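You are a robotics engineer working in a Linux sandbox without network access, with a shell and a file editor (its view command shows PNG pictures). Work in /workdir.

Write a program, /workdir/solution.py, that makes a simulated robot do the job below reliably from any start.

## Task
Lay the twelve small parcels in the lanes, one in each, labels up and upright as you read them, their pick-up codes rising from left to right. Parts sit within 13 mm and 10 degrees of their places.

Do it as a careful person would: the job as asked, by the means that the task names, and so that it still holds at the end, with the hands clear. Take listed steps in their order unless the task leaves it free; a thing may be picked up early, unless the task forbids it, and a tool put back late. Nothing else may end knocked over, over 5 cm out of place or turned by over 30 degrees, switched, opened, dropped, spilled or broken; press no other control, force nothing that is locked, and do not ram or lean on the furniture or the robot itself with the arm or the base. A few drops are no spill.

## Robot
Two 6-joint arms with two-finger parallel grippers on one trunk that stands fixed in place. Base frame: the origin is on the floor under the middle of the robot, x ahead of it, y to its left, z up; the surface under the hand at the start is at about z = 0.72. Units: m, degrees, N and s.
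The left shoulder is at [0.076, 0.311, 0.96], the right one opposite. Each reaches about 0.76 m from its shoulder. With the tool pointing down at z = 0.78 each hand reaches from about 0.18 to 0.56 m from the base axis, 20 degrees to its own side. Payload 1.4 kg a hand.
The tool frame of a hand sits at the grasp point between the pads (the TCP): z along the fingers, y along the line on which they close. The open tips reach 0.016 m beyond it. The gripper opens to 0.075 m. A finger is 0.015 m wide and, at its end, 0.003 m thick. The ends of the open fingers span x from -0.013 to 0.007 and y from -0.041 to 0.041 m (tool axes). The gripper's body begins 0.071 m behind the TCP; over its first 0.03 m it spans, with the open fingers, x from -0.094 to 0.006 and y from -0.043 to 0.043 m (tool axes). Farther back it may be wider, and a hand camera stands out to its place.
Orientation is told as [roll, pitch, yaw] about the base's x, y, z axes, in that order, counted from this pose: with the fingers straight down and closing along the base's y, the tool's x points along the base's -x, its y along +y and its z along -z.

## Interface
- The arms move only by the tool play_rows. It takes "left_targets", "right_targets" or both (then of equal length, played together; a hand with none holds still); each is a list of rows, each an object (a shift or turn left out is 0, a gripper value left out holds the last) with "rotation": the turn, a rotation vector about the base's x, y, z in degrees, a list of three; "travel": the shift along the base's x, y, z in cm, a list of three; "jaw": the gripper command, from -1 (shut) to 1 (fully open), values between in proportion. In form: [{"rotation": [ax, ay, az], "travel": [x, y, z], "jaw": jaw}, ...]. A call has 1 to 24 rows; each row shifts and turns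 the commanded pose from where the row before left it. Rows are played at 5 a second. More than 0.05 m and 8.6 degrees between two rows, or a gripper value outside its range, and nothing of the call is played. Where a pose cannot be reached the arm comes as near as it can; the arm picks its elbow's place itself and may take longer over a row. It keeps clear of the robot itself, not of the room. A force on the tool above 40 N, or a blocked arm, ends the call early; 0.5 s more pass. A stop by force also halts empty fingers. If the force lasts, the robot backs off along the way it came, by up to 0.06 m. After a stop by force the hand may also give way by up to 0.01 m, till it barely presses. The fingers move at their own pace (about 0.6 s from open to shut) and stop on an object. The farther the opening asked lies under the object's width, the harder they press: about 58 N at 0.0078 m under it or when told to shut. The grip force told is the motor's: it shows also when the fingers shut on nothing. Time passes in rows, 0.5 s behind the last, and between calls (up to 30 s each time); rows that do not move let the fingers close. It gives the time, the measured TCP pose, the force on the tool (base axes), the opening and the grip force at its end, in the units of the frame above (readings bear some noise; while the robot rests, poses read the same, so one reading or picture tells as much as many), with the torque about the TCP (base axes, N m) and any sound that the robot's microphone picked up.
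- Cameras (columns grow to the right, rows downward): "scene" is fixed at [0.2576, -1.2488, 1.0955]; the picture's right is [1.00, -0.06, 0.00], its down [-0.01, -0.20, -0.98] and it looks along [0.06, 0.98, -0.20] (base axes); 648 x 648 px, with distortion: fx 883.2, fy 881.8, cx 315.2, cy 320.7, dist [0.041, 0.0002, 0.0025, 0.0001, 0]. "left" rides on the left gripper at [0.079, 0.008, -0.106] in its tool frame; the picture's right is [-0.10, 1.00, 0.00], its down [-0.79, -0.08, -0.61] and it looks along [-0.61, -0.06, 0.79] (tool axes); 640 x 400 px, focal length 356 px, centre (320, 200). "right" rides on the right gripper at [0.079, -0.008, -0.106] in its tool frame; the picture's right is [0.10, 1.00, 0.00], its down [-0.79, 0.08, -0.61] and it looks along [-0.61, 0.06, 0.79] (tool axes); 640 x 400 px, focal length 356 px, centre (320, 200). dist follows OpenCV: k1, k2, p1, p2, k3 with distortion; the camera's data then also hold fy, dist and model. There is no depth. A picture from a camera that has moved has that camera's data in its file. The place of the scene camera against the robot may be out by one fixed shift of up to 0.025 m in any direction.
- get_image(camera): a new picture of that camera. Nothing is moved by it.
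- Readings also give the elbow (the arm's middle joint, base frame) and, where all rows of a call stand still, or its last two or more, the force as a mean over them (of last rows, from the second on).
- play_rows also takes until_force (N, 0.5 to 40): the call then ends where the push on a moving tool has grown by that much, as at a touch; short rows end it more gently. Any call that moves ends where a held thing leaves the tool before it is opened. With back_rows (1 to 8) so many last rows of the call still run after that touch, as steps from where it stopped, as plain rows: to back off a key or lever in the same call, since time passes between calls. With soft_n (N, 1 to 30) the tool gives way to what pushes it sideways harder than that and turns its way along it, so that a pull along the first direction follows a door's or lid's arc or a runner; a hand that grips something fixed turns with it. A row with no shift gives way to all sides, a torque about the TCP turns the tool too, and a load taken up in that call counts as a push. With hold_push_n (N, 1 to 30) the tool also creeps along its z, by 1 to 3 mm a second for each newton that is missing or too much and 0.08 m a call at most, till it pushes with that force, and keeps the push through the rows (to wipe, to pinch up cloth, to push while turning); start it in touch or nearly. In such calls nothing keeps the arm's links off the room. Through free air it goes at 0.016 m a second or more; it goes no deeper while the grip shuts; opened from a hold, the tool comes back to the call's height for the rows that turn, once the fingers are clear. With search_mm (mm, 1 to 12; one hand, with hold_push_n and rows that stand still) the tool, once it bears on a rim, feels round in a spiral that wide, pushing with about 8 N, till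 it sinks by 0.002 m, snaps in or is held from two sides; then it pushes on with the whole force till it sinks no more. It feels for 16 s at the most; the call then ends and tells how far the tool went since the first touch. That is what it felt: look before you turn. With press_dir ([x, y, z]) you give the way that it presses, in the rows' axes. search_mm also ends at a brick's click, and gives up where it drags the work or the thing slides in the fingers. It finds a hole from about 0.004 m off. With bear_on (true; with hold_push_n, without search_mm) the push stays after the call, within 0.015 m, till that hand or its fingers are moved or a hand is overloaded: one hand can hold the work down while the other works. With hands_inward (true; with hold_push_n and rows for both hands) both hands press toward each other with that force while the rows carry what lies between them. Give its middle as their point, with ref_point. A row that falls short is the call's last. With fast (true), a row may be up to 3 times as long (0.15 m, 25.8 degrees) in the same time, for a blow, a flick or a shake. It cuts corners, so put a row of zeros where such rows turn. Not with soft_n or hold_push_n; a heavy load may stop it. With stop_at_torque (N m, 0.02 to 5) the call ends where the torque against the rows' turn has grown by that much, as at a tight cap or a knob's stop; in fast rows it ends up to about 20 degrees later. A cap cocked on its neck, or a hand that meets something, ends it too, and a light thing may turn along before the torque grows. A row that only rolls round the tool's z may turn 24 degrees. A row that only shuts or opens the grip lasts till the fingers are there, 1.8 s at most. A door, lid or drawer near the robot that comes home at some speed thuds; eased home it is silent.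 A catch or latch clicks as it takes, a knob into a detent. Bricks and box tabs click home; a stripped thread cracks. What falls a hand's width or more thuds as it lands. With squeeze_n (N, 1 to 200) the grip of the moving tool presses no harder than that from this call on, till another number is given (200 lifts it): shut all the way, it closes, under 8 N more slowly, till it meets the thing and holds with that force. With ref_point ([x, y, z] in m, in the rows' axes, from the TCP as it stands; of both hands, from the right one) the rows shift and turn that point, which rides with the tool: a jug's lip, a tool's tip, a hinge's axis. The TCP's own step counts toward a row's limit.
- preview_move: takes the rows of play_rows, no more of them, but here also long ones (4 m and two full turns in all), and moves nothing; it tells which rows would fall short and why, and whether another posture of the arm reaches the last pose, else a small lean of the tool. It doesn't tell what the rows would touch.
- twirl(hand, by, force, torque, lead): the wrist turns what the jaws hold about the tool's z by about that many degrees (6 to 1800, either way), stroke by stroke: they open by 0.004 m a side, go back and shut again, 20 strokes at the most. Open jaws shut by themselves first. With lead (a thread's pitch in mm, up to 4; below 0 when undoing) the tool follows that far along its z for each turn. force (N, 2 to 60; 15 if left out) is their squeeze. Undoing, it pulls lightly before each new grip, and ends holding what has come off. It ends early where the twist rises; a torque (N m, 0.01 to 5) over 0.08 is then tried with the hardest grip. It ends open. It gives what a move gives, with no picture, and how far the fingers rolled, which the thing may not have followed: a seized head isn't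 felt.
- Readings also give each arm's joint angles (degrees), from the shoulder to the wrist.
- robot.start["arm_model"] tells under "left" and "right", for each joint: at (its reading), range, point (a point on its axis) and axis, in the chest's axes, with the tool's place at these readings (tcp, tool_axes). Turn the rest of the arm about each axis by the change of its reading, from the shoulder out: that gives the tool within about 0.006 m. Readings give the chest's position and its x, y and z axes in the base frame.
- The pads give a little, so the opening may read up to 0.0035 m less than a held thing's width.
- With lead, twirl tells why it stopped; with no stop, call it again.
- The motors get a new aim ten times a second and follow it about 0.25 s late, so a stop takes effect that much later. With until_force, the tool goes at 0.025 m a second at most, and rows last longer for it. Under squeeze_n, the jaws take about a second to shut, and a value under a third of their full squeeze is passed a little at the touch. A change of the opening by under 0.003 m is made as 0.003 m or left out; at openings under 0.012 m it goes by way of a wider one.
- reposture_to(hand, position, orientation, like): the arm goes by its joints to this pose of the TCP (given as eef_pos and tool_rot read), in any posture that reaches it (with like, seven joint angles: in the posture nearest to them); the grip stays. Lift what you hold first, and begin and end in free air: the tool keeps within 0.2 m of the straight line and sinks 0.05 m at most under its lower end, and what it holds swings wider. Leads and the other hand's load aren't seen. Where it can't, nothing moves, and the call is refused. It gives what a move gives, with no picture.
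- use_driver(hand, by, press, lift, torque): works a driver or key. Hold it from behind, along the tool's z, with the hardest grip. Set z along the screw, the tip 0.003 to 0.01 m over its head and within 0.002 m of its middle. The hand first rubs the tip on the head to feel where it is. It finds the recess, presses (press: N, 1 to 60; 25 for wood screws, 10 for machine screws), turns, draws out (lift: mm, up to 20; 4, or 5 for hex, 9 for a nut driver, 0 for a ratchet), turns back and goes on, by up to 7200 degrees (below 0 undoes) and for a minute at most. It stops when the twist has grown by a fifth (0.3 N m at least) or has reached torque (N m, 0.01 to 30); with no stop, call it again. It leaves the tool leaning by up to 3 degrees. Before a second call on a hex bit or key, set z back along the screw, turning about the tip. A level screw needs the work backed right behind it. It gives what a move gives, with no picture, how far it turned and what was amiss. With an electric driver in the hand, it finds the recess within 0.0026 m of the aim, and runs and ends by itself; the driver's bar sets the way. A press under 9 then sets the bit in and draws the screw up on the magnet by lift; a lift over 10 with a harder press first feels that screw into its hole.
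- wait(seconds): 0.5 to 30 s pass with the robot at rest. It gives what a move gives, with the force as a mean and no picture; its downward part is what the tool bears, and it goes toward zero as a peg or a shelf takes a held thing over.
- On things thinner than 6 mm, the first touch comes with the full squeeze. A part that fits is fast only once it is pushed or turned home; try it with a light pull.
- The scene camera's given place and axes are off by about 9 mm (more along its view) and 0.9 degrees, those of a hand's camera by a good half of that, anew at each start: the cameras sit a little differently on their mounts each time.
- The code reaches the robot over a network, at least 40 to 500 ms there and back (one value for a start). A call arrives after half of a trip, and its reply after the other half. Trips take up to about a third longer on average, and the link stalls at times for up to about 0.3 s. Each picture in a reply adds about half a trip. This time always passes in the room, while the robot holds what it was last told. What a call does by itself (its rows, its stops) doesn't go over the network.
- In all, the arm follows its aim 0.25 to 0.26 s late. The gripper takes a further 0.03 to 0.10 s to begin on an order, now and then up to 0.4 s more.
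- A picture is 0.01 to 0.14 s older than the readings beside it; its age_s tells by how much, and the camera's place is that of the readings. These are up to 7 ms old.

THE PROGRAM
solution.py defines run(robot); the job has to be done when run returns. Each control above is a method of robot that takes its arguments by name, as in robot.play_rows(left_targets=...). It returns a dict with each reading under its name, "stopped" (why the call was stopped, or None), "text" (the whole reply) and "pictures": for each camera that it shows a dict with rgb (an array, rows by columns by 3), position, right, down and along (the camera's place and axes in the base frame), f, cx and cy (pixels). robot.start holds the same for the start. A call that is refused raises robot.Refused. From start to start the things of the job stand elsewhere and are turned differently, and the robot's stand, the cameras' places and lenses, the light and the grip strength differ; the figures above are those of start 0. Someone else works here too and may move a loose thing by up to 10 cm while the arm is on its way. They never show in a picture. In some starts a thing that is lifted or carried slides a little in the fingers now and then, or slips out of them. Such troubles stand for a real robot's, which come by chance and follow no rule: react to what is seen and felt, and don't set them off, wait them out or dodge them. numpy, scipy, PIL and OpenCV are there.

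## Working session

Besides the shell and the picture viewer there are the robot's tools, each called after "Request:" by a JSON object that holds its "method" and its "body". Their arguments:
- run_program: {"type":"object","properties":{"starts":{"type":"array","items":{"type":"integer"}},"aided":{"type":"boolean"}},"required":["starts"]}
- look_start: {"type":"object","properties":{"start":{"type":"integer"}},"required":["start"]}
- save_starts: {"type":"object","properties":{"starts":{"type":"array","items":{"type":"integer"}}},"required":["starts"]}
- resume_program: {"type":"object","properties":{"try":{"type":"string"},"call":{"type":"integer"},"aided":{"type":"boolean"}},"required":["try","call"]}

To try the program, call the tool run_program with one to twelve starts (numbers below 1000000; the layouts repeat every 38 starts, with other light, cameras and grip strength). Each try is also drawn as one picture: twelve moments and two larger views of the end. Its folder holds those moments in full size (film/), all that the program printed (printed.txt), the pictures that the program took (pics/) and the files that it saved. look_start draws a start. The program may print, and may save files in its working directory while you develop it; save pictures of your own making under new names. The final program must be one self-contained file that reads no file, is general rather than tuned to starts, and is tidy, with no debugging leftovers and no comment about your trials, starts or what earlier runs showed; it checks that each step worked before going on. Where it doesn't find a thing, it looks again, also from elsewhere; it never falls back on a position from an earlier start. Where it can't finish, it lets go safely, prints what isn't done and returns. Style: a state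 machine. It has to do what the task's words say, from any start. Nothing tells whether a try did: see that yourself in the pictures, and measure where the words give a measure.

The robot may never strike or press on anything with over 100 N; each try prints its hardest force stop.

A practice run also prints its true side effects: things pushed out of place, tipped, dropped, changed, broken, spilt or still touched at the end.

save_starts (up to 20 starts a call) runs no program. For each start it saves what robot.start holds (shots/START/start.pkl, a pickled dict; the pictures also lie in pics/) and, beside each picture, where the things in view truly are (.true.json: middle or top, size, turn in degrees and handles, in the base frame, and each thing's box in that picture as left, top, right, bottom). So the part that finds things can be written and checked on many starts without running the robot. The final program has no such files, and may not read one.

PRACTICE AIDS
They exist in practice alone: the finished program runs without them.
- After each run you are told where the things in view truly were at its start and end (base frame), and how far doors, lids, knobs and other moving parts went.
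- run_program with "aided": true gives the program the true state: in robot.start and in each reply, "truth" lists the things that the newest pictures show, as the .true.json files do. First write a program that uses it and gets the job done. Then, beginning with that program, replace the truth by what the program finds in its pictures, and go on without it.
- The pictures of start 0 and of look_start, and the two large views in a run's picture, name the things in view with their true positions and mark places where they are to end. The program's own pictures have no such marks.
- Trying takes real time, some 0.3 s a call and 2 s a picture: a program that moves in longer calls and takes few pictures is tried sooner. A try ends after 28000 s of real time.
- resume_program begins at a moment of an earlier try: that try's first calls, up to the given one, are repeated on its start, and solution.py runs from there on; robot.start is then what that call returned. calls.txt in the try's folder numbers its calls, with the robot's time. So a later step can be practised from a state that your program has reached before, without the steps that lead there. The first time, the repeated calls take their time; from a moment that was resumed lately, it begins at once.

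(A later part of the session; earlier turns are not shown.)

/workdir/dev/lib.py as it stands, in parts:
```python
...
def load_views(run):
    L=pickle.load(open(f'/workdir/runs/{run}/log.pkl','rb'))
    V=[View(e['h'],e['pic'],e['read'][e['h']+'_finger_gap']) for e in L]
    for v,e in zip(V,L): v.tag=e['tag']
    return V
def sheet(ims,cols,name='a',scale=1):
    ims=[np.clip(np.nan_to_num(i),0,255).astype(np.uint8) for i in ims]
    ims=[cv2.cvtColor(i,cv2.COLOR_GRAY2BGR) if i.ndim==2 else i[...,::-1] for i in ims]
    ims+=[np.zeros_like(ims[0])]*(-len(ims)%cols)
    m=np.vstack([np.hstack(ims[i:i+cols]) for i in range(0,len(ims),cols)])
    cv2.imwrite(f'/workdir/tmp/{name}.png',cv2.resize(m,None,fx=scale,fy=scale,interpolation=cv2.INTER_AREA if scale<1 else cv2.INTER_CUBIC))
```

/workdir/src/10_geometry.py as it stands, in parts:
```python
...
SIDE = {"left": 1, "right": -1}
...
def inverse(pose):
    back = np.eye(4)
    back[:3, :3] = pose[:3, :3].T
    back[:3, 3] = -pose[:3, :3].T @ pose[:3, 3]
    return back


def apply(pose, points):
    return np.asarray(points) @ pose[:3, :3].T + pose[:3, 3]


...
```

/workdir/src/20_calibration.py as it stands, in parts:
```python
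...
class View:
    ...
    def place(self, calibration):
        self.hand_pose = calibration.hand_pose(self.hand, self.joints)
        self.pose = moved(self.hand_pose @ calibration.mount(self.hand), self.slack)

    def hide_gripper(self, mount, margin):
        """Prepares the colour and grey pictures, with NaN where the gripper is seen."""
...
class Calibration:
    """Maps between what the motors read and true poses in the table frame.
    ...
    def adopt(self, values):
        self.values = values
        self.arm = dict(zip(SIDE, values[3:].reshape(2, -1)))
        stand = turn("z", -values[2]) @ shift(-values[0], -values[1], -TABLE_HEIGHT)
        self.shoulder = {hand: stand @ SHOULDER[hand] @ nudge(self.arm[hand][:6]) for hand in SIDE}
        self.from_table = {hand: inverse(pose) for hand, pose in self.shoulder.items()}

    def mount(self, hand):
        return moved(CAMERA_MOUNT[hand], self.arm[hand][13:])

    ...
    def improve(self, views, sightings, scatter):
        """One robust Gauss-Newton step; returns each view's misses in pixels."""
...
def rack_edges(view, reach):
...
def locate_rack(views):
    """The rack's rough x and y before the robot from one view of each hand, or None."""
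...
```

```bash
cd /workdir; ls; ls src dev runs; cat src/10_geometry.py
```

```text
dev
pics
runs
shots
solution.py
src
start0
tmp
dev:
__pycache__
base.py
collect.py
errmodel.py
errmodel2.py
geom0.py
geom1.py
geom2.py
geom3.py
geom4.py
kin0.py
lib.py
sfm.py
t_front.py
truecam.py

runs:
002_start0
004_start7
005_start24
005_start7
005_start9
006_start6
007_start0
007_start15
007_start19
007_start20
007_start21
007_start22
007_start26
007_start28
007_start32
007_start33
007_start35
007_start4

src:
10_geometry.py
20_calibration.py
import itertools
import math
from dataclasses import dataclass, field

import cv2
import numpy as np
from scipy.spatial.transform import Rotation

# ----------------------------------------------------------------------------
# Geometry. Poses are 4 x 4 matrices; lengths are in metres, angles in degrees.
#
# Table frame:  origin on the table top under the middle of the rack, x away
#               from the robot, y to the left, z up.
# Hand frame:   at the grasp point; z up the fingers, y the closing line, the
#               camera on the -x side.
# Parcel frame: at its middle; z out of the labelled face, x to the head of
#               the writing.
# ----------------------------------------------------------------------------

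SIDE = {"left": 1, "right": -1}
TABLE_HEIGHT = 0.72
TABLE_FRONT, TABLE_END, WALL = -0.300, 0.549, 0.125

LANES = 12
LANE_PITCH = 0.072
LANE_FLOOR = 0.012
RACK_END = 0.438
RACK_FRONT, RACK_BACK = -0.094, 0.073
DIVIDER_TOP, DIVIDER_HALF = 0.020, 0.0036
SIGN_FOOT, SIGN_HEAD = (-0.0930, 0.0020), (-0.0730, 0.0170)  # x, z of the sloped strip
SIGN_RED = (-0.438, 0.307)                                   # y span of its red part


def shift(x=0.0, y=0.0, z=0.0):
    pose = np.eye(4)
    pose[:3, 3] = x, y, z
    return pose


def turn(axis, degrees):
    i, j = {"x": (1, 2), "y": (2, 0), "z": (0, 1)}[axis]
    c, s = math.cos(math.radians(degrees)), math.sin(math.radians(degrees))
    pose = np.eye(4)
    pose[i, i], pose[i, j], pose[j, i], pose[j, j] = c, -s, s, c
    return pose


def nudge(six):
    """The pose of a shift and a rotation vector."""
    pose = shift(*six[:3])
    pose[:3, :3] = cv2.Rodrigues(np.radians(six[3:6]))[0]
    return pose


def inverse(pose):
    back = np.eye(4)
    back[:3, :3] = pose[:3, :3].T
    back[:3, 3] = -pose[:3, :3].T @ pose[:3, 3]
    return back


def apply(pose, points):
    return np.asarray(points) @ pose[:3, :3].T + pose[:3, 3]


def between(start, end):
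    """The shift and the rotation vector from one pose to another, in their common frame."""
    twist = Rotation.from_matrix(end[:3, :3] @ start[:3, :3].T).as_rotvec(degrees=True)
    return np.r_[end[:3, 3] - start[:3, 3], twist]


def moved(pose, six):
    """The counterpart of `between`."""
    out = nudge(six) @ pose
    out[:3, 3] = pose[:3, 3] + six[:3]
    return out


def apart(a, b):
    """The distance and the angle between two poses."""
    six = between(a, b)
    return np.linalg.norm(six[:3]), np.linalg.norm(six[3:])


def heading(pose):
    return math.degrees(math.atan2(pose[1, 0], pose[0, 0]))


def wrap(degrees):
    return (degrees + 180.0) % 360.0 - 180.0


def lane_y(lane):
    return ((LANES - 1) / 2 - lane) * LANE_PITCH


# ----------------------------------------------------------------------------
# Arm kinematics, in the frame of the arm's own shoulder
# ----------------------------------------------------------------------------

SHOULDER = {hand: shift(0.06, 0.3 * side, 0.96) for hand, side in SIDE.items()}
JOINT_LOW = np.array([-148.0, -88.0, 22.0, -88.0, -88.0, -118.0])
JOINT_HIGH = np.array([148.0, 118.0, 175.0, 88.0, 88.0, 118.0])
SHOULDER_OUT, UPPER_ARM, FOREARM, ELBOW_CRANK, WRIST = 0.02, 0.264, 0.245, 0.06, 0.074
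WRIST_IN_HAND = np.array([0.044, 0.0, 0.1663])


def forward(q):
    return (turn("z", q[0]) @ shift(x=SHOULDER_OUT) @ turn("y", q[1]) @ shift(z=UPPER_ARM)
            @ turn("y", q[2] - 90) @ shift(FOREARM, 0, ELBOW_CRANK) @ turn("y", q[3] - 90)
            @ shift(z=-WRIST) @ turn("x", q[4]) @ turn("z", q[5]) @ shift(*-WRIST_IN_HAND))


def joints_for(pose):
    """The joint angles for a pose of the hand; beyond its reach the arm is left stretched."""
    x, y, z = apply(pose, WRIST_IN_HAND)
    swing = math.degrees(math.atan2(y, x))
    local = turn("z", -swing) @ pose
    pitch = math.atan2(local[0, 2], local[2, 2])
    out = math.hypot(x, y) - SHOULDER_OUT + WRIST * math.sin(pitch)
    up = z + WRIST * math.cos(pitch)
    forearm = math.hypot(FOREARM, ELBOW_CRANK)
    cosine = (out ** 2 + up ** 2 - UPPER_ARM ** 2 - forearm ** 2) / (2 * UPPER_ARM * forearm)
    bend = math.acos(max(-1.0, min(1.0, cosine)))
    lift = math.atan2(out, up) - math.atan2(forearm * math.sin(bend),
                                            UPPER_ARM + forearm * math.cos(bend))
    elbow = bend + math.atan2(ELBOW_CRANK, FOREARM)
    return np.r_[swing, np.degrees([lift, elbow, pitch + math.pi - lift - elbow,
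                                    math.asin(max(-1.0, min(1.0, -local[1, 2]))),
                                    math.atan2(local[1, 0], local[1, 1])])]


def joint_room(q):
    return min((q - JOINT_LOW).min(), (JOINT_HIGH - q).min())
```

```bash
cd /workdir; cat src/20_calibration.py; cat dev/lib.py; cat dev/collect.py; cat dev/base.py
```

```text
# ----------------------------------------------------------------------------
# Pictures from the hand cameras
# ----------------------------------------------------------------------------

def camera_mount(side):
    along = np.array([0.609, -0.0598 * side, -0.7909])
    right = np.array([0.0975 * side, 0.9952, 0.0])
    mount = shift(-0.0798, 0.0078 * side, 0.1066)
    mount[:3, :3] = Rotation.from_matrix(np.c_[right, np.cross(along, right), along]).as_matrix()
    return mount


CAMERA_MOUNT = {hand: camera_mount(side) for hand, side in SIDE.items()}

# Corners of the left finger, y counted from its pad.
FINGER = np.array([[-0.007, 0.0, -0.016], [0.007, 0.0, -0.016], [-0.007, 0.003, -0.016],
                   [-0.007, 0.0, 0.070], [0.060, 0.0, 0.060], [0.094, 0.0, 0.070],
                   [-0.007, 0.028, 0.055], [0.060, 0.028, 0.060]])
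GRIPPER_ROW = 318  # below this row a picture shows the gripper's body


class View:
    """A picture and the true pose of the camera that took it."""

    def __init__(self, hand, picture, gap):
        self.hand, self.gap, self.rgb = hand, gap, picture["rgb"]
        self.lens = np.array([[picture["f"], 0, picture["cx"] - 0.5],
                              [0, picture["f"], picture["cy"] - 0.5], [0, 0, 1]])
        told = shift(*picture["position"])
        told[:3, :3] = Rotation.from_matrix(
            np.c_[picture["right"], picture["down"], picture["along"]]).as_matrix()
        self.joints = joints_for(inverse(SHOULDER[hand]) @ told @ inverse(CAMERA_MOUNT[hand]))
        self.slack = np.zeros(6)
        self.pose = self.hand_pose = self.colour = self.grey = None

    def place(self, calibration):
        self.hand_pose = calibration.hand_pose(self.hand, self.joints)
        self.pose = moved(self.hand_pose @ calibration.mount(self.hand), self.slack)

    def hide_gripper(self, mount, margin):
        """Prepares the colour and grey pictures, with NaN where the gripper is seen."""
        hidden = np.zeros(self.rgb.shape[:2], np.uint8)
        hidden[GRIPPER_ROW:] = 1
        for side in (1, -1):
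            corners = (FINGER + [0, self.gap / 2, 0]) * [1, side, 1]
            pixels = apply(inverse(mount), corners) @ self.lens.T
            outline = cv2.convexHull((pixels[:, :2] / pixels[:, 2:]).astype(np.int32))
            cv2.fillConvexPoly(hidden, outline, 1)
            cv2.polylines(hidden, [outline], True, 1, 2 * margin)
        self.colour = self.rgb.astype(np.float32)
        self.colour[hidden > 0] = np.nan
        self.grey = self.colour.mean(axis=2)

    @property
    def eye(self):
        return self.pose[:3, 3]

    def pixels(self, points):
        local = apply(inverse(self.pose), points) @ self.lens.T
        return np.where(local[..., 2:] > 0.02, local[..., :2] / np.maximum(local[..., 2:], 0.02), -9)

    def rays(self, pixels):
        return np.c_[pixels, np.ones(len(pixels))] @ np.linalg.inv(self.lens).T @ self.pose[:3, :3].T

    def sample(self, image, points):
        """The values of one of this view's images at a two-dimensional array of points."""
        return cv2.remap(image, self.pixels(points).astype(np.float32), None, cv2.INTER_LINEAR,
                         borderValue=(np.nan,) * 3)

    def red(self):
        """1 where the red of the rack's strip is seen, 0 elsewhere, NaN on the gripper."""
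        colour = cv2.GaussianBlur(self.colour, (3, 3), 0)
        share = (colour[..., 0] - colour[..., 1]) / (colour.sum(axis=2) + 20)
        return np.where(np.isnan(share), np.nan, share > 0.26).astype(np.float32)


# ----------------------------------------------------------------------------
# Calibration: the rack's known edges tell where the arms truly are
# ----------------------------------------------------------------------------

class Calibration:
    """Maps between what the motors read and true poses in the table frame.

    Its values are the rack's x, y and turn before the robot and, for each arm,
    the shoulder's pose (6), five joint zeros, the sag of two wrist joints and
    the camera's seat on its mount (6).
    """

    ARM_GUESS = np.r_[np.zeros(11), -0.9, -1.0, np.zeros(6)]
    ARM_SPREAD = np.r_[[0.01] * 3, [1.5] * 3, 0.7, 0.7, 2.5, 2.5, 4.0, 0.5, 0.7,
                       [0.004] * 3, [0.5] * 3]
    VIEW_SPREAD = np.r_[[0.0004] * 3, [0.08] * 3]

    def __init__(self, rack_x=0.0, rack_y=0.0):
        self.guess = np.r_[rack_x, rack_y, 0.0, self.ARM_GUESS, self.ARM_GUESS]
        self.spread = np.r_[0.05, 0.08, 3.0, self.ARM_SPREAD, self.ARM_SPREAD]
        self.adopt(self.guess.copy())

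    def adopt(self, values):
        self.values = values
        self.arm = dict(zip(SIDE, values[3:].reshape(2, -1)))
        stand = turn("z", -values[2]) @ shift(-values[0], -values[1], -TABLE_HEIGHT)
        self.shoulder = {hand: stand @ SHOULDER[hand] @ nudge(self.arm[hand][:6]) for hand in SIDE}
        self.from_table = {hand: inverse(pose) for hand, pose in self.shoulder.items()}

    def mount(self, hand):
        return moved(CAMERA_MOUNT[hand], self.arm[hand][13:])

    def joint_error(self, hand, q):
        arm = self.arm[hand]
        pitch = math.radians(q[1] + q[2] + q[3] - 180)
        return np.array([0, arm[6], arm[7], arm[8] + arm[11] * math.sin(pitch),
                         arm[9] + arm[12] * math.sin(math.radians(q[4])) * math.cos(pitch), arm[10]])

    def hand_pose(self, hand, q):
        return self.shoulder[hand] @ forward(q + self.joint_error(hand, q))

    def joints(self, hand, pose):
        """The readings of the joints at which the hand truly has this pose."""
        q = joints_for(self.from_table[hand] @ pose)
        return q - self.joint_error(hand, q - self.joint_error(hand, q))

    def fit(self, views):
        """Fits all values to the views, from coarse to fine; tells whether they agree."""
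        stages = [(strip_sides, 0.060, 12.0), (strip_sides, 0.020, 3.0), (strip_outline, 0.020, 3.0),
                  (rack_edges, 0.016, 2.0), (rack_edges, 0.006, 1.0), (rack_edges, 0.003, 0.6)]
        for view in views:
            view.hide_gripper(self.mount(view.hand), 22)
            view.place(self)
        for finder, reach, scatter in stages:
            sightings = [finder(view, reach) for view in views]
            for softness in (6.0, 3.0, 1.5, 1.0, 1.0):
                misses = self.improve(views, sightings, scatter * softness)
        return all(sum((abs(miss) < 1.0).sum() for view, miss in zip(views, misses)
                       if view.hand == hand) > 300 for hand in SIDE)

    def improve(self, views, sightings, scatter):
        """One robust Gauss-Newton step; returns each view's misses in pixels."""
        count = len(self.values)
        spread = np.r_[self.spread, np.tile(self.VIEW_SPREAD, len(views))]
        offset = np.r_[self.values - self.guess, np.ravel([view.slack for view in views])]
        normal, gradient = np.eye(len(spread)), offset / spread
        slopes = self.camera_slopes(views)
        misses = []
        for index, (view, (points, alongs, pixels)) in enumerate(zip(views, sightings)):
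            rays = view.rays(pixels)
            rays *= view.lens[0, 0] / np.linalg.norm(rays, axis=1, keepdims=True)
            planes = np.cross(points - view.eye, alongs)
            lengths = np.linalg.norm(planes, axis=1, keepdims=True)
            miss = (rays * planes / lengths).sum(axis=1)
            by_pose = np.c_[np.cross(rays, alongs), np.radians(np.cross(rays, planes))] / lengths
            slope = np.zeros((len(miss), len(spread)))
            slope[:, :count] = by_pose @ slopes[index]
            slope[:, count + 6 * index:count + 6 * index + 6] = by_pose * self.VIEW_SPREAD
            weight = 0.5 / scatter ** 2 / (1 + (miss / scatter) ** 2) ** 2
            normal += slope.T @ (slope * weight[:, None])
            gradient += slope.T @ (miss * weight)
            misses.append(miss)
        step = -np.linalg.solve(normal, gradient) * spread
        self.adopt(self.values + step[:count])
        for view, slack in zip(views, step[count:].reshape(-1, 6)):
            view.slack += slack
            view.place(self)
        return misses

    def camera_slopes(self, views):
        """How each view's camera moves when a value changes by its spread."""
        values, poses = self.values, [view.pose for view in views]
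        slopes = np.zeros((len(views), 6, len(values)))
        for column, change in enumerate(np.diag(self.spread)):
            self.adopt(values + 1e-3 * change)
            for index, view in enumerate(views):
                view.place(self)
                slopes[index, :, column] = between(poses[index], view.pose) / 1e-3
        self.adopt(values)
        for view in views:
            view.place(self)
        return slopes


X_AXIS, Y_AXIS, Z_AXIS = np.eye(3)
SIGN_SLOPE = np.array([SIGN_HEAD[0] - SIGN_FOOT[0], 0, SIGN_HEAD[1] - SIGN_FOOT[1]])
SIGN_SLOPE /= np.linalg.norm(SIGN_SLOPE)
SCAN_STEP = 0.0005


def scan(view, image, points, along, across, reach):
    """Profiles of an image across an edge at the given points, and the offsets they cover."""
    offsets = np.arange(-round(reach / SCAN_STEP), round(reach / SCAN_STEP) + 1) * SCAN_STEP
    lines = points[:, None] + offsets[:, None] * across
    profiles = np.mean([view.sample(image, lines + aside * along)
                        for aside in (-0.002, -0.001, 0, 0.001, 0.002)], axis=0)
    return profiles, offsets


def sighting(view, points, along, across, offsets, found):
    """Points of an edge, its direction there and the pixels at which it was seen."""
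    seen = view.pixels(points + offsets[:, None] * across)
    return points[found], np.tile(along, (found.sum(), 1)), seen[found]


def together(parts):
    return tuple(np.concatenate(column) for column in zip(*parts))


def red_border(view, red, points, along, outward, reach, blank):
    """Where the red ends going outward, if a stretch without red is in view beyond."""
    profiles, offsets = scan(view, red, points, along, outward, reach + blank)
    last = profiles.shape[1] - 1 - np.argmax(profiles[:, ::-1] > 0.5, axis=1)
    beyond = last[:, None] + np.arange(1, round(blank / SCAN_STEP))
    padded = np.pad(profiles, ((0, 0), (0, beyond.shape[1] + 1)), constant_values=np.nan)
    found = ~np.isnan(np.take_along_axis(padded, beyond, axis=1)).any(axis=1)
    return sighting(view, points, along, outward, offsets[last], found)


def strip_line(x_z, ys):
    return np.c_[np.full(len(ys), x_z[0]), ys, np.full(len(ys), x_z[1])]


def strip_sides(view, reach):
    red, ys = view.red(), np.arange(SIGN_RED[0], SIGN_RED[1], 0.015)
    return together([
        red_border(view, red, strip_line(SIGN_FOOT, ys), Y_AXIS, -SIGN_SLOPE, reach, 0.006),
        red_border(view, red, strip_line(SIGN_HEAD, ys), Y_AXIS, SIGN_SLOPE, reach, 0.006)])


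def strip_outline(view, reach):
    red, parts = view.red(), [strip_sides(view, reach)]
    for y, outward in zip(SIGN_RED, (-Y_AXIS, Y_AXIS)):
        points = strip_line(SIGN_FOOT, [y]) + np.linspace(0.005, 0.020, 8)[:, None] * SIGN_SLOPE
        parts.append(red_border(view, red, points, SIGN_SLOPE, outward, 0.12, 0.035))
    return together(parts)


def brightness_edge(view, image, points, along, across, reach, half_width=None):
    """Finds a rise in brightness along `across`, or a bright bar of the given half width."""
    bar = round((half_width or 0) / SCAN_STEP)
    profiles, offsets = scan(view, image, points, along, across, reach + (bar + 5) * SCAN_STEP)
    level = np.log(profiles + 15)
    rise = sum(level[:, 4 + k:level.shape[1] - 4 + k] - level[:, 4 - k:level.shape[1] - 4 - k]
               for k in (1, 2, 3)) / 3
    if bar:
        up, down = np.maximum(rise[:, :-2 * bar], 0), np.maximum(-rise[:, 2 * bar:], 0)
        rise = np.sqrt(up * down)
    offsets = offsets[4 + bar:len(offsets) - 4 - bar]
    found = ~np.isnan(rise).any(axis=1)
    rise = np.nan_to_num(rise)
    peak = np.argmax(rise[:, 1:-1], axis=1) + 1
    before, top, after = (rise[np.arange(len(rise)), peak + k] for k in (-1, 0, 1))
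    found &= (top > 0.025) & (top > before) & (top > after)
    fine = (before - after) / np.minimum(2 * (before + after - 2 * top), -1e-6)
    return sighting(view, points, along, across, offsets[peak] + fine * SCAN_STEP, found)


def rack_edges(view, reach):
    green = np.ascontiguousarray(view.colour[..., 1])
    ys = np.arange(-RACK_END + 0.01, RACK_END, 0.015)
    bars = np.array([[x, lane_y(lane - 0.5), DIVIDER_TOP] for lane in range(LANES + 1)
                     for x in np.arange(-0.052, 0.05, 0.012)])
    bars = bars[abs(bars[:, 1] - view.eye[1]) < 0.8 * view.eye[2]]
    front = strip_line((TABLE_FRONT, 0), np.arange(-TABLE_END + 0.02, TABLE_END, 0.015))
    parts = [brightness_edge(view, green, front, Y_AXIS, X_AXIS, reach)]
    if len(bars):
        parts.append(brightness_edge(view, green, bars, X_AXIS, Y_AXIS, reach, DIVIDER_HALF))
    if reach > 0.004:
        return together(parts + [strip_outline(view, reach)])
    for x_z, outward in ((SIGN_FOOT, -SIGN_SLOPE), (SIGN_HEAD, SIGN_SLOPE)):
        parts.append(brightness_edge(view, green, strip_line(x_z, ys), Y_AXIS, outward, reach))
    return together(parts)


def locate_rack(views):
    """The rack's rough x and y before the robot from one view of each hand, or None."""
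    strips = {}
    for view in views:
        view.place(Calibration())
        view.hide_gripper(CAMERA_MOUNT[view.hand], 0)
        rays = view.rays(np.argwhere(view.red() > 0.5)[:, ::-1])
        rays = rays[rays[:, 2] < -0.3]
        points = view.eye + rays * ((SIGN_HEAD[1] / 2 - view.eye[2]) / rays[:, 2:])
        if len(points) < 300:
            return None
        nearest = np.percentile(points[:, 0], 10)
        strips[view.hand] = points[points[:, 0] < nearest + 0.09]
    x = np.mean([np.median(points[:, 0]) for points in strips.values()])
    ends = np.percentile(strips["left"][:, 1], 99.5) + np.percentile(strips["right"][:, 1], 0.5)
    return x - (SIGN_FOOT[0] + SIGN_HEAD[0]) / 2, (ends - sum(SIGN_RED)) / 2


import glob,pickle,sys,time
for _f in sorted(glob.glob('/workdir/src/[1-9]*.py')): exec(compile(open(_f).read(),_f,'exec'))
np.set_printoptions(precision=2,suppress=True,linewidth=220)
def load_views(run):
    L=pickle.load(open(f'/workdir/runs/{run}/log.pkl','rb'))
    V=[View(e['h'],e['pic'],e['read'][e['h']+'_finger_gap']) for e in L]
    for v,e in zip(V,L): v.tag=e['tag']
    return V
def sheet(ims,cols,name='a',scale=1):
    ims=[np.clip(np.nan_to_num(i),0,255).astype(np.uint8) for i in ims]
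    ims=[cv2.cvtColor(i,cv2.COLOR_GRAY2BGR) if i.ndim==2 else i[...,::-1] for i in ims]
    ims+=[np.zeros_like(ims[0])]*(-len(ims)%cols)
    m=np.vstack([np.hstack(ims[i:i+cols]) for i in range(0,len(ims),cols)])
    cv2.imwrite(f'/workdir/tmp/{name}.png',cv2.resize(m,None,fx=scale,fy=scale,interpolation=cv2.INTER_AREA if scale<1 else cv2.INTER_CUBIC))
import sys; sys.path.insert(0,'/workdir/dev')
from base import *
import cv2
from errmodel import hand_cam
def jpath(b,h,p,R,n=6):
    q0=ik(h,*b.cmd[h]);q1=ik(h,np.array(p),R)
    n=int(np.ceil(abs(q1-q0).max()/15))+1
    return [fk(h,q0+(q1-q0)*t) for t in np.linspace(0,1,n+1)[1:]]+[(np.array(p),R)]
def red_pts(pic):
    im=cv2.blur(pic['rgb'],(3,3)).astype(float);m=(im[...,0]-im[...,1])/(im.sum(2)+20)>0.28
    v,u=np.nonzero(m);d=np.c_[(u-319.5)/356.2,(v-199.5)/356.2,np.ones(len(u))]@np.array([pic['right'],pic['down'],pic['along']])
    P=pic['position']+d*((0.73-pic['position'][2])/d[:,2])[:,None];return P[(d[:,2]<0)&(P[:,0]<0.75)]
def view_pose(h,tg,pitch,yaw,roll,dist,X):
    c,Rc=hand_cam(h)
    for k in range(12):
        R=rz(yaw)@ry(pitch-3*k)@rx(roll);d=R@ry(-24)@[0,0,-1.];p=np.array(tg)-d*dist-R@c
        cam=p+R@c
        if margin(h,p,R)>3 and (p+R@[0.15,0,0.166])[0]<X+0.09 and p[2]>0.82 and (cam[0]>0.2 or cam[2]>0.92) and p[0]>0.2: return p,R
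    return None
PLAN=[(-.20,.46,15,0,0,.31),(-.05,.38,5,0,0,.30),(-.20,.30,12,-25,0,.31),(-.04,.22,-28,0,0,.27),(-.19,.15,15,20,0,.31),(-.05,.08,0,-30,0,.30),(-.19,.0,12,0,0,.31),(-.08,.05,-10,-65,0,.28),(-.1,.2,0,0,25,.32),(-.10,.36,-10,60,0,.28)]
def run(robot):
    b=Bot(robot)
    b.move(left=jpath(b,'left',[.27,.28,1.0],np.eye(3)),right=jpath(b,'right',[.27,-.28,1.0],np.eye(3)))
    for h in SIDE: b.shot(h,tag='open')
    b.move(left=[b.cmd['left']]*3,right=[b.cmd['right']]*3,jaw=-.65)
    P={h:red_pts(b.shot(h,tag='first')['pic']) for h in SIDE}
    xs={h:np.median(P[h][:,0]) for h in SIDE};X=np.mean(list(xs.values()))+0.083
    P={h:P[h][abs(P[h][:,0]-xs[h])<0.06] for h in SIDE}
    ys=(np.percentile(P['left'][:,1],99.5)-.307,np.percentile(P['right'][:,1],.5)+.438);Y=np.mean(ys);print('rack',X,Y,xs,ys)
    order={'left':[0,1,2,3,4,5,6,7,8,9],'right':[6,7,5,4,3,2,1,0,9,8]}
    for k in range(10):
        tg={}
        for h in SIDE:
            x,y,pitch,yaw,roll,dist=PLAN[order[h][k]];s=SIDE[h]
            v=view_pose(h,[X+x,Y+s*y,0.745],pitch,yaw*s,-roll*s,dist,X)
            if v is None: print('no pose',h,k);continue
            tg[h]=jpath(b,h,*v)
        if not tg: continue
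        b.move(**tg)
        if 'out of reach' in b.last['text']: print(k,[l for l in b.last['text'].split('\n') if 'reach' in l])
        for h in tg: b.shot(h)
    b.save()
    if PROBE:
      b.move(left=jpath(b,'left',[.27,.35,1.0],np.eye(3)),right=jpath(b,'right',[.4,-.3,.9],np.eye(3)),jaw=1)
      for y in (-.5,-.3,-.1,.05):
        for z in (.745,.81):
          out=[]
          for pt,yaw in ((0,0),(-15,0),(-30,0),(0,90),(0,-90),(-20,-70),(15,0)):
            p0,R0=b.cmd['right'];R=rz(yaw)@ry(pt)
            r=robot.preview_move(right_targets=[{'travel':((np.array([.38,y,z])-p0)*100).tolist(),'rotation':Rot.from_matrix(R@R0.T).as_rotvec(degrees=True).tolist()}]+[{'travel':[-1,0,0]}]*23)['text']
            import re
            m=re.search(r'\(row (\d+): ([^;]*);',r)
            out.append('%s/%s: %s'%(pt,yaw,'%.2f %s'%(.38-.01*(int(m[1])-1),m[2][-9:]) if m else 'ok'))
          print(y,z,' | '.join(out))
PROBE=False
import numpy as np, pickle, time
from scipy.spatial.transform import Rotation as Rot
SIDE={'left':1,'right':-1}
def rx(a): a=np.radians(a);c,s=np.cos(a),np.sin(a);return np.array([[1,0,0],[0,c,-s],[0,s,c]])
def ry(a): a=np.radians(a);c,s=np.cos(a),np.sin(a);return np.array([[c,0,s],[0,1,0],[-s,0,c]])
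def rz(a): a=np.radians(a);c,s=np.cos(a),np.sin(a);return np.array([[c,-s,0],[s,c,0],[0,0,1]])
def rpy(r): return rz(r[2])@ry(r[1])@rx(r[0])
LO=np.array([-148,-88,2,-88,-88,-118.]);HI=np.array([148,118,175,88,88,118.])
def canon(h,j):
    j=np.array(j,float)
    if h=='left': return np.array([-j[0],j[1],j[3],j[4],j[5]-90,j[6]])
    return np.array([j[0],j[1],j[3],j[4],90-j[5],-j[6]])
def fk(h,q,frames=False):
    R=rz(q[0]);p=np.array([0.06,0.3*SIDE[h],0.96]);F=[(p,R[:,2])]
    p=p+R@[0.02,0,0];F.append((p,R[:,1]));R=R@ry(q[1])
    p=p+R@[0,0,0.264];F.append((p,R[:,1]));R=R@ry(q[2]-90)
    p=p+R@[0.245,0,0.06];F.append((p,R[:,1]));R=R@ry(q[3]-90)
    p=p+R@[0,0,-0.074];F.append((p,R[:,0]));R=R@rx(q[4]);F.append((p,R[:,2]));R=R@rz(q[5])
    p=p+R@[-0.044,0,-0.1663]
    return (p,R,F) if frames else (p,R)
L1=0.264;L2=np.hypot(.245,.06);A2=np.degrees(np.arctan2(.06,.245))
def ik(h,p,R):
    w=p+R@[0.044,0,0.1663]-[0.06,0.3*SIDE[h],0.96]
    q1=np.degrees(np.arctan2(w[1],w[0]));M=rz(-q1)@R
    q5=np.degrees(np.arcsin(np.clip(-M[1,2],-1,1)));s=np.degrees(np.arctan2(M[0,2],M[2,2]));q6=np.degrees(np.arctan2(M[1,0],M[1,1]))
    r=np.hypot(w[0],w[1])-0.02+0.074*np.sin(np.radians(s));z=w[2]+0.074*np.cos(np.radians(s))
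    d=np.hypot(r,z);c=(d*d-L1*L1-L2*L2)/(2*L1*L2)
    if abs(c)>1: return None
    e=np.arccos(c);q2=np.degrees(np.arctan2(r,z)-np.arctan2(L2*np.sin(e),L1+L2*c));q3=np.degrees(e)+A2
    return np.array([q1,q2,q3,s+180-q2-q3,q5,q6])
def margin(h,p,R):
    q=ik(h,np.array(p,float),R)
    if q is None: return -99
    return min((q-LO).min(),(HI-q).min(),q[2]-A2-10)
class Bot:
    def __init__(s,robot):
        s.r=robot;s.last=robot.start;s.cmd={h:s.pose(h) for h in SIDE};s.log=[]
    def pose(s,h): return np.array(s.last[h+'_eef_pos']),rpy(s.last[h+'_tool_rot'])
    def rows(s,h,way):
        p,R=s.cmd[h];out=[]
        for p1,R1 in way:
            p1=np.array(p1,float);dv=Rot.from_matrix(R1@R.T).as_rotvec(degrees=True);dp=p1-p
            n=max(1,int(np.ceil(max(np.linalg.norm(dp)/0.035,np.linalg.norm(dv)/8.))))
            out+=[{'travel':(dp/n*100).tolist(),'rotation':(dv/n).tolist()} for _ in range(n)]
            p,R=p1,R1
        s.cmd[h]=(p,R);return out
    def move(s,jaw=None,**kw):
        ways={h:kw.pop(h) for h in list(SIDE) if h in kw}
        rows={h:s.rows(h,w) for h,w in ways.items()};n=max(len(r) for r in rows.values())
        for h,r in rows.items():
            r+=[{'travel':[0,0,0]} for _ in range(n-len(r))]
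            if jaw is not None: r[0]['jaw']=jaw
        for i in range(0,n,24):
            s.last=s.r.play_rows(**{h+'_targets':r[i:i+24] for h,r in rows.items()},**kw)
            if s.last['stopped']:
                print('STOP',s.last['stopped'])
                for h in ways: s.cmd[h]=s.pose(h)
                break
        return s.last
    def jaw(s,h,v,**kw):
        s.last=s.r.play_rows(**{h+'_targets':[{'jaw':v}]},**kw);return s.last
    def shot(s,h,cam=None,tag=''):
        r=s.r.get_image(camera=cam or h)
        e=dict(h=h,cam=cam or h,tag=tag,pic=r['pictures'][cam or h],truth=r.get('truth'),read={k:v for k,v in s.last.items() if k not in('pictures','truth','text','arm_model')},cmd=dict(s.cmd))
        s.log.append(e);return e
    def save(s): pickle.dump(s.log,open('log.pkl','wb'))
if __name__=='__main__':
    q=canon('right',[19.3,-7.4,0.0,115.4,45.4,80.7,-18.4]);p,R=fk('right',q);print(p,Rot.from_matrix(R).as_euler('xyz',degrees=True),ik('right',p,R),q)
    q=canon('left',[-34.6,24.5,0.0,83.1,71.9,90.5,-34.4]);p,R=fk('left',q);print(p,Rot.from_matrix(R).as_euler('xyz',degrees=True),ik('left',p,R),q)
    print('least outward pitch for TCP at z=.755 / .80, left arm')
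    for z in (.755,.82):
      for x in (.22,.3,.4,.47,.52,.57,.60,.62,.65):
        row=[]
        for y in np.arange(.6,-.21,-.05):
            ok=[pt for pt in range(0,61,2) if margin('left',[x,y,z],ry(-pt))>3]
            row.append('%3d'%ok[0] if ok else '  -')
        print(x,' '.join(row))
      print('    ',' '.join('%3d'%round(y*100) for y in np.arange(.6,-.21,-.05)))
```

```bash
cd /workdir; sed -i 's/TABLE_FRONT, TABLE_END, WALL = -0.300/TABLE_FRONT, TABLE_END, WALL = -0.2956/' src/10_geometry.py
cat > dev/t_cal.py <<'E'
import sys; sys.path.insert(0,'/workdir/dev')
from lib import *
def calibrate(run):
    V=load_views(run)
    first=[v for v in V if v.tag=='open']
    xy=locate_rack(first)
    C=Calibration(*xy)
    U=[v for v in V if v.tag!='first']
    t=time.time();ok=C.fit(U)
    return C,U,ok,xy,time.time()-t
if __name__=='__main__':
  for k in (0,4,15,19,20,21,22,26,28,32,33,35):
    C,U,ok,xy,t=calibrate(f'007_start{k}')
    S=[rack_edges(v,0.003) for v in U];M=C.improve(U,S,0.6);m=np.concatenate(M)
    print(k,ok,np.round(xy,3),np.round(C.values[:3],3),'t %.1f'%t,'n',len(m),'in1',(abs(m)<1).mean().round(2),'med',np.median(abs(m)).round(2),'slack',(np.sqrt((np.array([v.slack for v in U])**2).mean(0))*[1e3,1e3,1e3,1,1,1]))
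    for h in SIDE: print('   ',h,(C.arm[h]*np.r_[[1e3]*3,[1]*10,[1e3]*3,1,1,1]).round(1))
    pickle.dump((C.values,C.guess,[v.slack for v in U]),open(f'/workdir/runs/007_start{k}/cal.pkl','wb'))
E
python dev/t_cal.py
```

```text
0 True [0.58 0.04] [ 0.57  0.04 -0.8 ] t 4.9 n 1454 in1 0.94 med 0.17 slack [0.24 0.13 0.15 0.03 0.05 0.06]
    left [-11.   -1.2   1.2  -0.1  -0.9  -1.1   1.4  -0.7  -2.5   2.3   1.4  -1.   -0.9   2.2   0.2  -4.3  -0.3  -0.3   0. ]
    right [ 11.7   1.2 -10.5   0.1  -0.3  -1.4   1.2  -1.5   6.2   1.6   2.1  -1.1  -0.7   4.2  -0.7  -5.1   0.3   0.1  -0. ]
4 True [ 0.44 -0.05] [ 0.49 -0.05  0.32] t 4.6 n 1497 in1 0.97 med 0.11 slack [0.23 0.14 0.12 0.02 0.05 0.06]
    left [-0.7  2.   2.9 -0.1 -0.1 -0.  -0.1  0.  -3.8  0.9  0.2 -1.5 -0.8  0.7 -6.6  0.7 -0.   0.2 -0.2]
    right [-1.1 -2.   2.3 -0.7 -0.4 -0.   0.4  0.1 -4.7  0.8 -4.9 -1.4 -0.5  2.3  1.2 -1.3  0.3 -0.2 -0. ]
15 True [0.58 0.04] [0.56 0.05 0.08] t 4.8 n 1473 in1 0.95 med 0.17 slack [0.15 0.15 0.1  0.03 0.03 0.04]
    left [-0.8 -1.  -3.8 -0.1 -0.1 -0.8  0.6 -0.7  2.   3.5  1.7 -0.8 -1.1  3.1 -2.1 -4.9  0.2  0.1 -0. ]
    right [ 1.6  0.8 -5.  -0.2 -0.7  0.4  1.2 -0.5  1.7 -1.2 -2.3 -0.5 -1.   4.4  5.7 -9.6  0.2 -0.8  0.1]
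19 True [0.51 0.06] [ 0.53  0.05 -0.09] t 5.1 n 1628 in1 0.98 med 0.11 slack [0.21 0.16 0.12 0.03 0.05 0.06]
    left [ 0.3 -0.1  4.7 -0.1 -0.6 -0.2  0.9 -0.3 -0.7  0.5 -2.9 -1.5 -1.  -1.5  1.9 -0.9 -0.1 -0.1  0. ]
    right [-0.9  0.2  3.7  0.1 -0.5  0.4  1.  -0.4 -1.4 -1.3 -3.  -1.3 -0.8  4.4 -0.9  1.5  0.4 -0.2 -0.1]
20 True [ 0.54 -0.04] [ 0.58 -0.05 -0.01] t 5.0 n 1737 in1 0.96 med 0.13 slack [0.21 0.15 0.14 0.03 0.06 0.06]
    left [ 0.1  2.3  2.9 -0.2 -0.8 -0.6  1.1 -0.3 -1.6  1.7  1.  -1.4 -0.9  0.  -2.1  4.5 -0.1  0.1 -0.1]
    right [-1.5 -2.1  6.   0.2 -0.5  0.8  1.  -0.6 -1.9 -1.8 -3.7 -1.7 -1.2 -6.5 -3.1  7.5  0.3 -0.8 -0.1]
21 True [0.54 0.06] [ 0.52  0.04 -0.97] t 4.5 n 1582 in1 0.95 med 0.16 slack [0.19 0.17 0.11 0.03 0.05 0.05]
    left [-5.5 -1.4  2.7 -0.1 -0.9 -0.7  1.1 -0.2 -1.1  0.  -1.1 -1.4 -0.8 -2.6 -0.1  2.6  0.2 -0.  -0. ]
    right [ 6.3  1.6  1.5  0.3 -0.2 -0.4  1.1 -0.3  4.1 -2.4 -0.1 -1.3 -0.8 -6.9  2.1 -1.4  0.3 -0.4  0.1]
22 True [0.64 0.  ] [ 0.62 -0.05 -0.48] t 4.7 n 1596 in1 0.96 med 0.12 slack [0.18 0.15 0.15 0.03 0.05 0.07]
    left [-4.5  0.2  1.3 -0.1 -0.7 -0.6  1.1 -0.6 -0.3  0.6 -3.  -1.2 -0.7 -1.2 -0.7 -6.3  0.   0.3 -0.1]
    right [ 5.5  0.7 -1.5  0.1 -0.7 -0.3  1.6 -1.2  3.6 -0.9 -1.7 -1.6 -0.8 -1.1  0.7 -1.8 -0.  -0.7 -0. ]
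26 True [0.59 0.11] [ 0.57  0.14 -0.87] t 4.7 n 1531 in1 0.96 med 0.13 slack [0.17 0.15 0.12 0.03 0.04 0.06]
    left [-3.7  1.  -1.1  0.2 -0.5 -0.6  1.  -0.7 -0.5 -0.9  2.8 -1.1 -0.6  3.7  3.3 -8.7  0.2  0.1  0.2]
    right [ 4.4 -1.5 -0.2  0.2 -0.3 -0.3  1.  -0.4  2.9 -0.8  2.2 -1.2 -0.7 -2.7 -1.6 -2.9  0.2  0.4 -0. ]
28 True [ 0.46 -0.06] [ 0.47 -0.05 -0.24] t 5.1 n 1644 in1 0.96 med 0.15 slack [0.25 0.14 0.15 0.03 0.06 0.05]
    left [-4.6  2.7  2.1 -0.1 -1.1 -0.5  1.2 -0.4 -2.3  0.5  4.  -1.2 -0.8  1.  -0.2 -2.6  0.3 -0.1  0.1]
    right [ 3.9 -2.8  1.7 -0.1 -0.  -0.5  0.3 -0.3  0.3  1.3 -1.3 -1.3 -0.8 -3.3  3.5 -0.7 -0.5  0.4  0.1]
32 True [0.52 0.17] [ 0.53  0.14 -0.75] t 5.0 n 1541 in1 0.96 med 0.16 slack [0.16 0.12 0.13 0.03 0.04 0.05]
    left [-1.3  0.7 -0.4  0.2 -0.5  0.2  0.4 -0.2 -1.5 -2.7  0.4 -1.1 -0.8 -3.1 -3.  -7.1 -0.3  0.  -0.1]
    right [ 1.2 -0.3  1.2  0.  -0.6 -0.2  1.3 -0.3  0.3 -1.7  0.  -1.  -0.4 -2.5 -2.6 -1.9  0.2  0.4 -0.1]
33 True [0.64 0.08] [ 0.61  0.09 -0.47] t 4.6 n 1521 in1 0.96 med 0.18 slack [0.12 0.2  0.1  0.03 0.03 0.06]
    left [-2.7 -2.9  2.3  0.  -0.9 -0.3  1.1 -0.3  0.6 -0.  -4.1 -1.5 -0.8  0.5  2.6  0.6 -0.2  0.3  0. ]
    right [ 3.8  2.7 -2.8  0.  -1.1 -0.4  1.6 -0.9  3.  -0.6  1.8 -1.4 -0.6  0.9 -0.8 -5.7  0.2 -0.3 -0. ]
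35 True [0.47 0.06] [0.46 0.05 0.06] t 5.2 n 1568 in1 0.98 med 0.12 slack [0.19 0.15 0.1  0.04 0.04 0.05]
    left [ 1.7  2.6 -0.7 -0.1 -0.7  0.2  0.7  0.4  2.  -0.3 -1.5 -0.9 -1.1  4.  -1.6 -5.  -0.3 -0.1 -0.1]
    right [-1.3 -2.6 -0.6 -0.1 -0.7  0.1  0.9  0.2  0.7  0.1 -4.4 -1.  -0.5  3.5  4.7 -3.3  0.3 -0.   0.1]
```

```bash
cd /workdir; cat >> dev/lib.py <<'E'
def load_cal(run):
    V=[v for v in load_views(run) if v.tag!='first']
    vals,guess,sl=pickle.load(open(f'/workdir/runs/{run}/cal.pkl','rb'))
    C=Calibration(*guess[:2]);C.adopt(vals)
    for v,s in zip(V,sl):
        v.slack=s;v.place(C);v.hide_gripper(C.mount(v.hand),10)
    return C,V
E
cat > dev/t_tip.py <<'E'
import sys; sys.path.insert(0,'/workdir/dev')
from lib import *
ims=[]
for k in (15,20,4):
    C,V=load_cal(f'007_start{k}')
    for h in SIDE:
      for v in ([v for v in V if v.hand==h][i] for i in (0,3)):
        im=cv2.resize(v.rgb,None,fx=2,fy=2,interpolation=cv2.INTER_CUBIC)
        for M,col in ((C.mount(h),(255,255,0)),(CAMERA_MOUNT[h],(0,255,255))):
          for side in (1,-1):
            c=(FINGER+[0,v.gap/2,0])*[1,side,1]
            p=apply(inverse(M),c)@v.lens.T;p=p[:,:2]/p[:,2:]
            for q in p[:3]: cv2.circle(im,tuple(np.round((q+.5)*2-.5).astype(int)),2,col,-1)
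        ims.append(im[260:460,340:940])
sheet(ims,2)
v=V[0];sheet([v.rgb,v.colour,V[4].rgb,V[4].colour],2,'b')
E
python dev/t_tip.py
```

```text
(no output)
```

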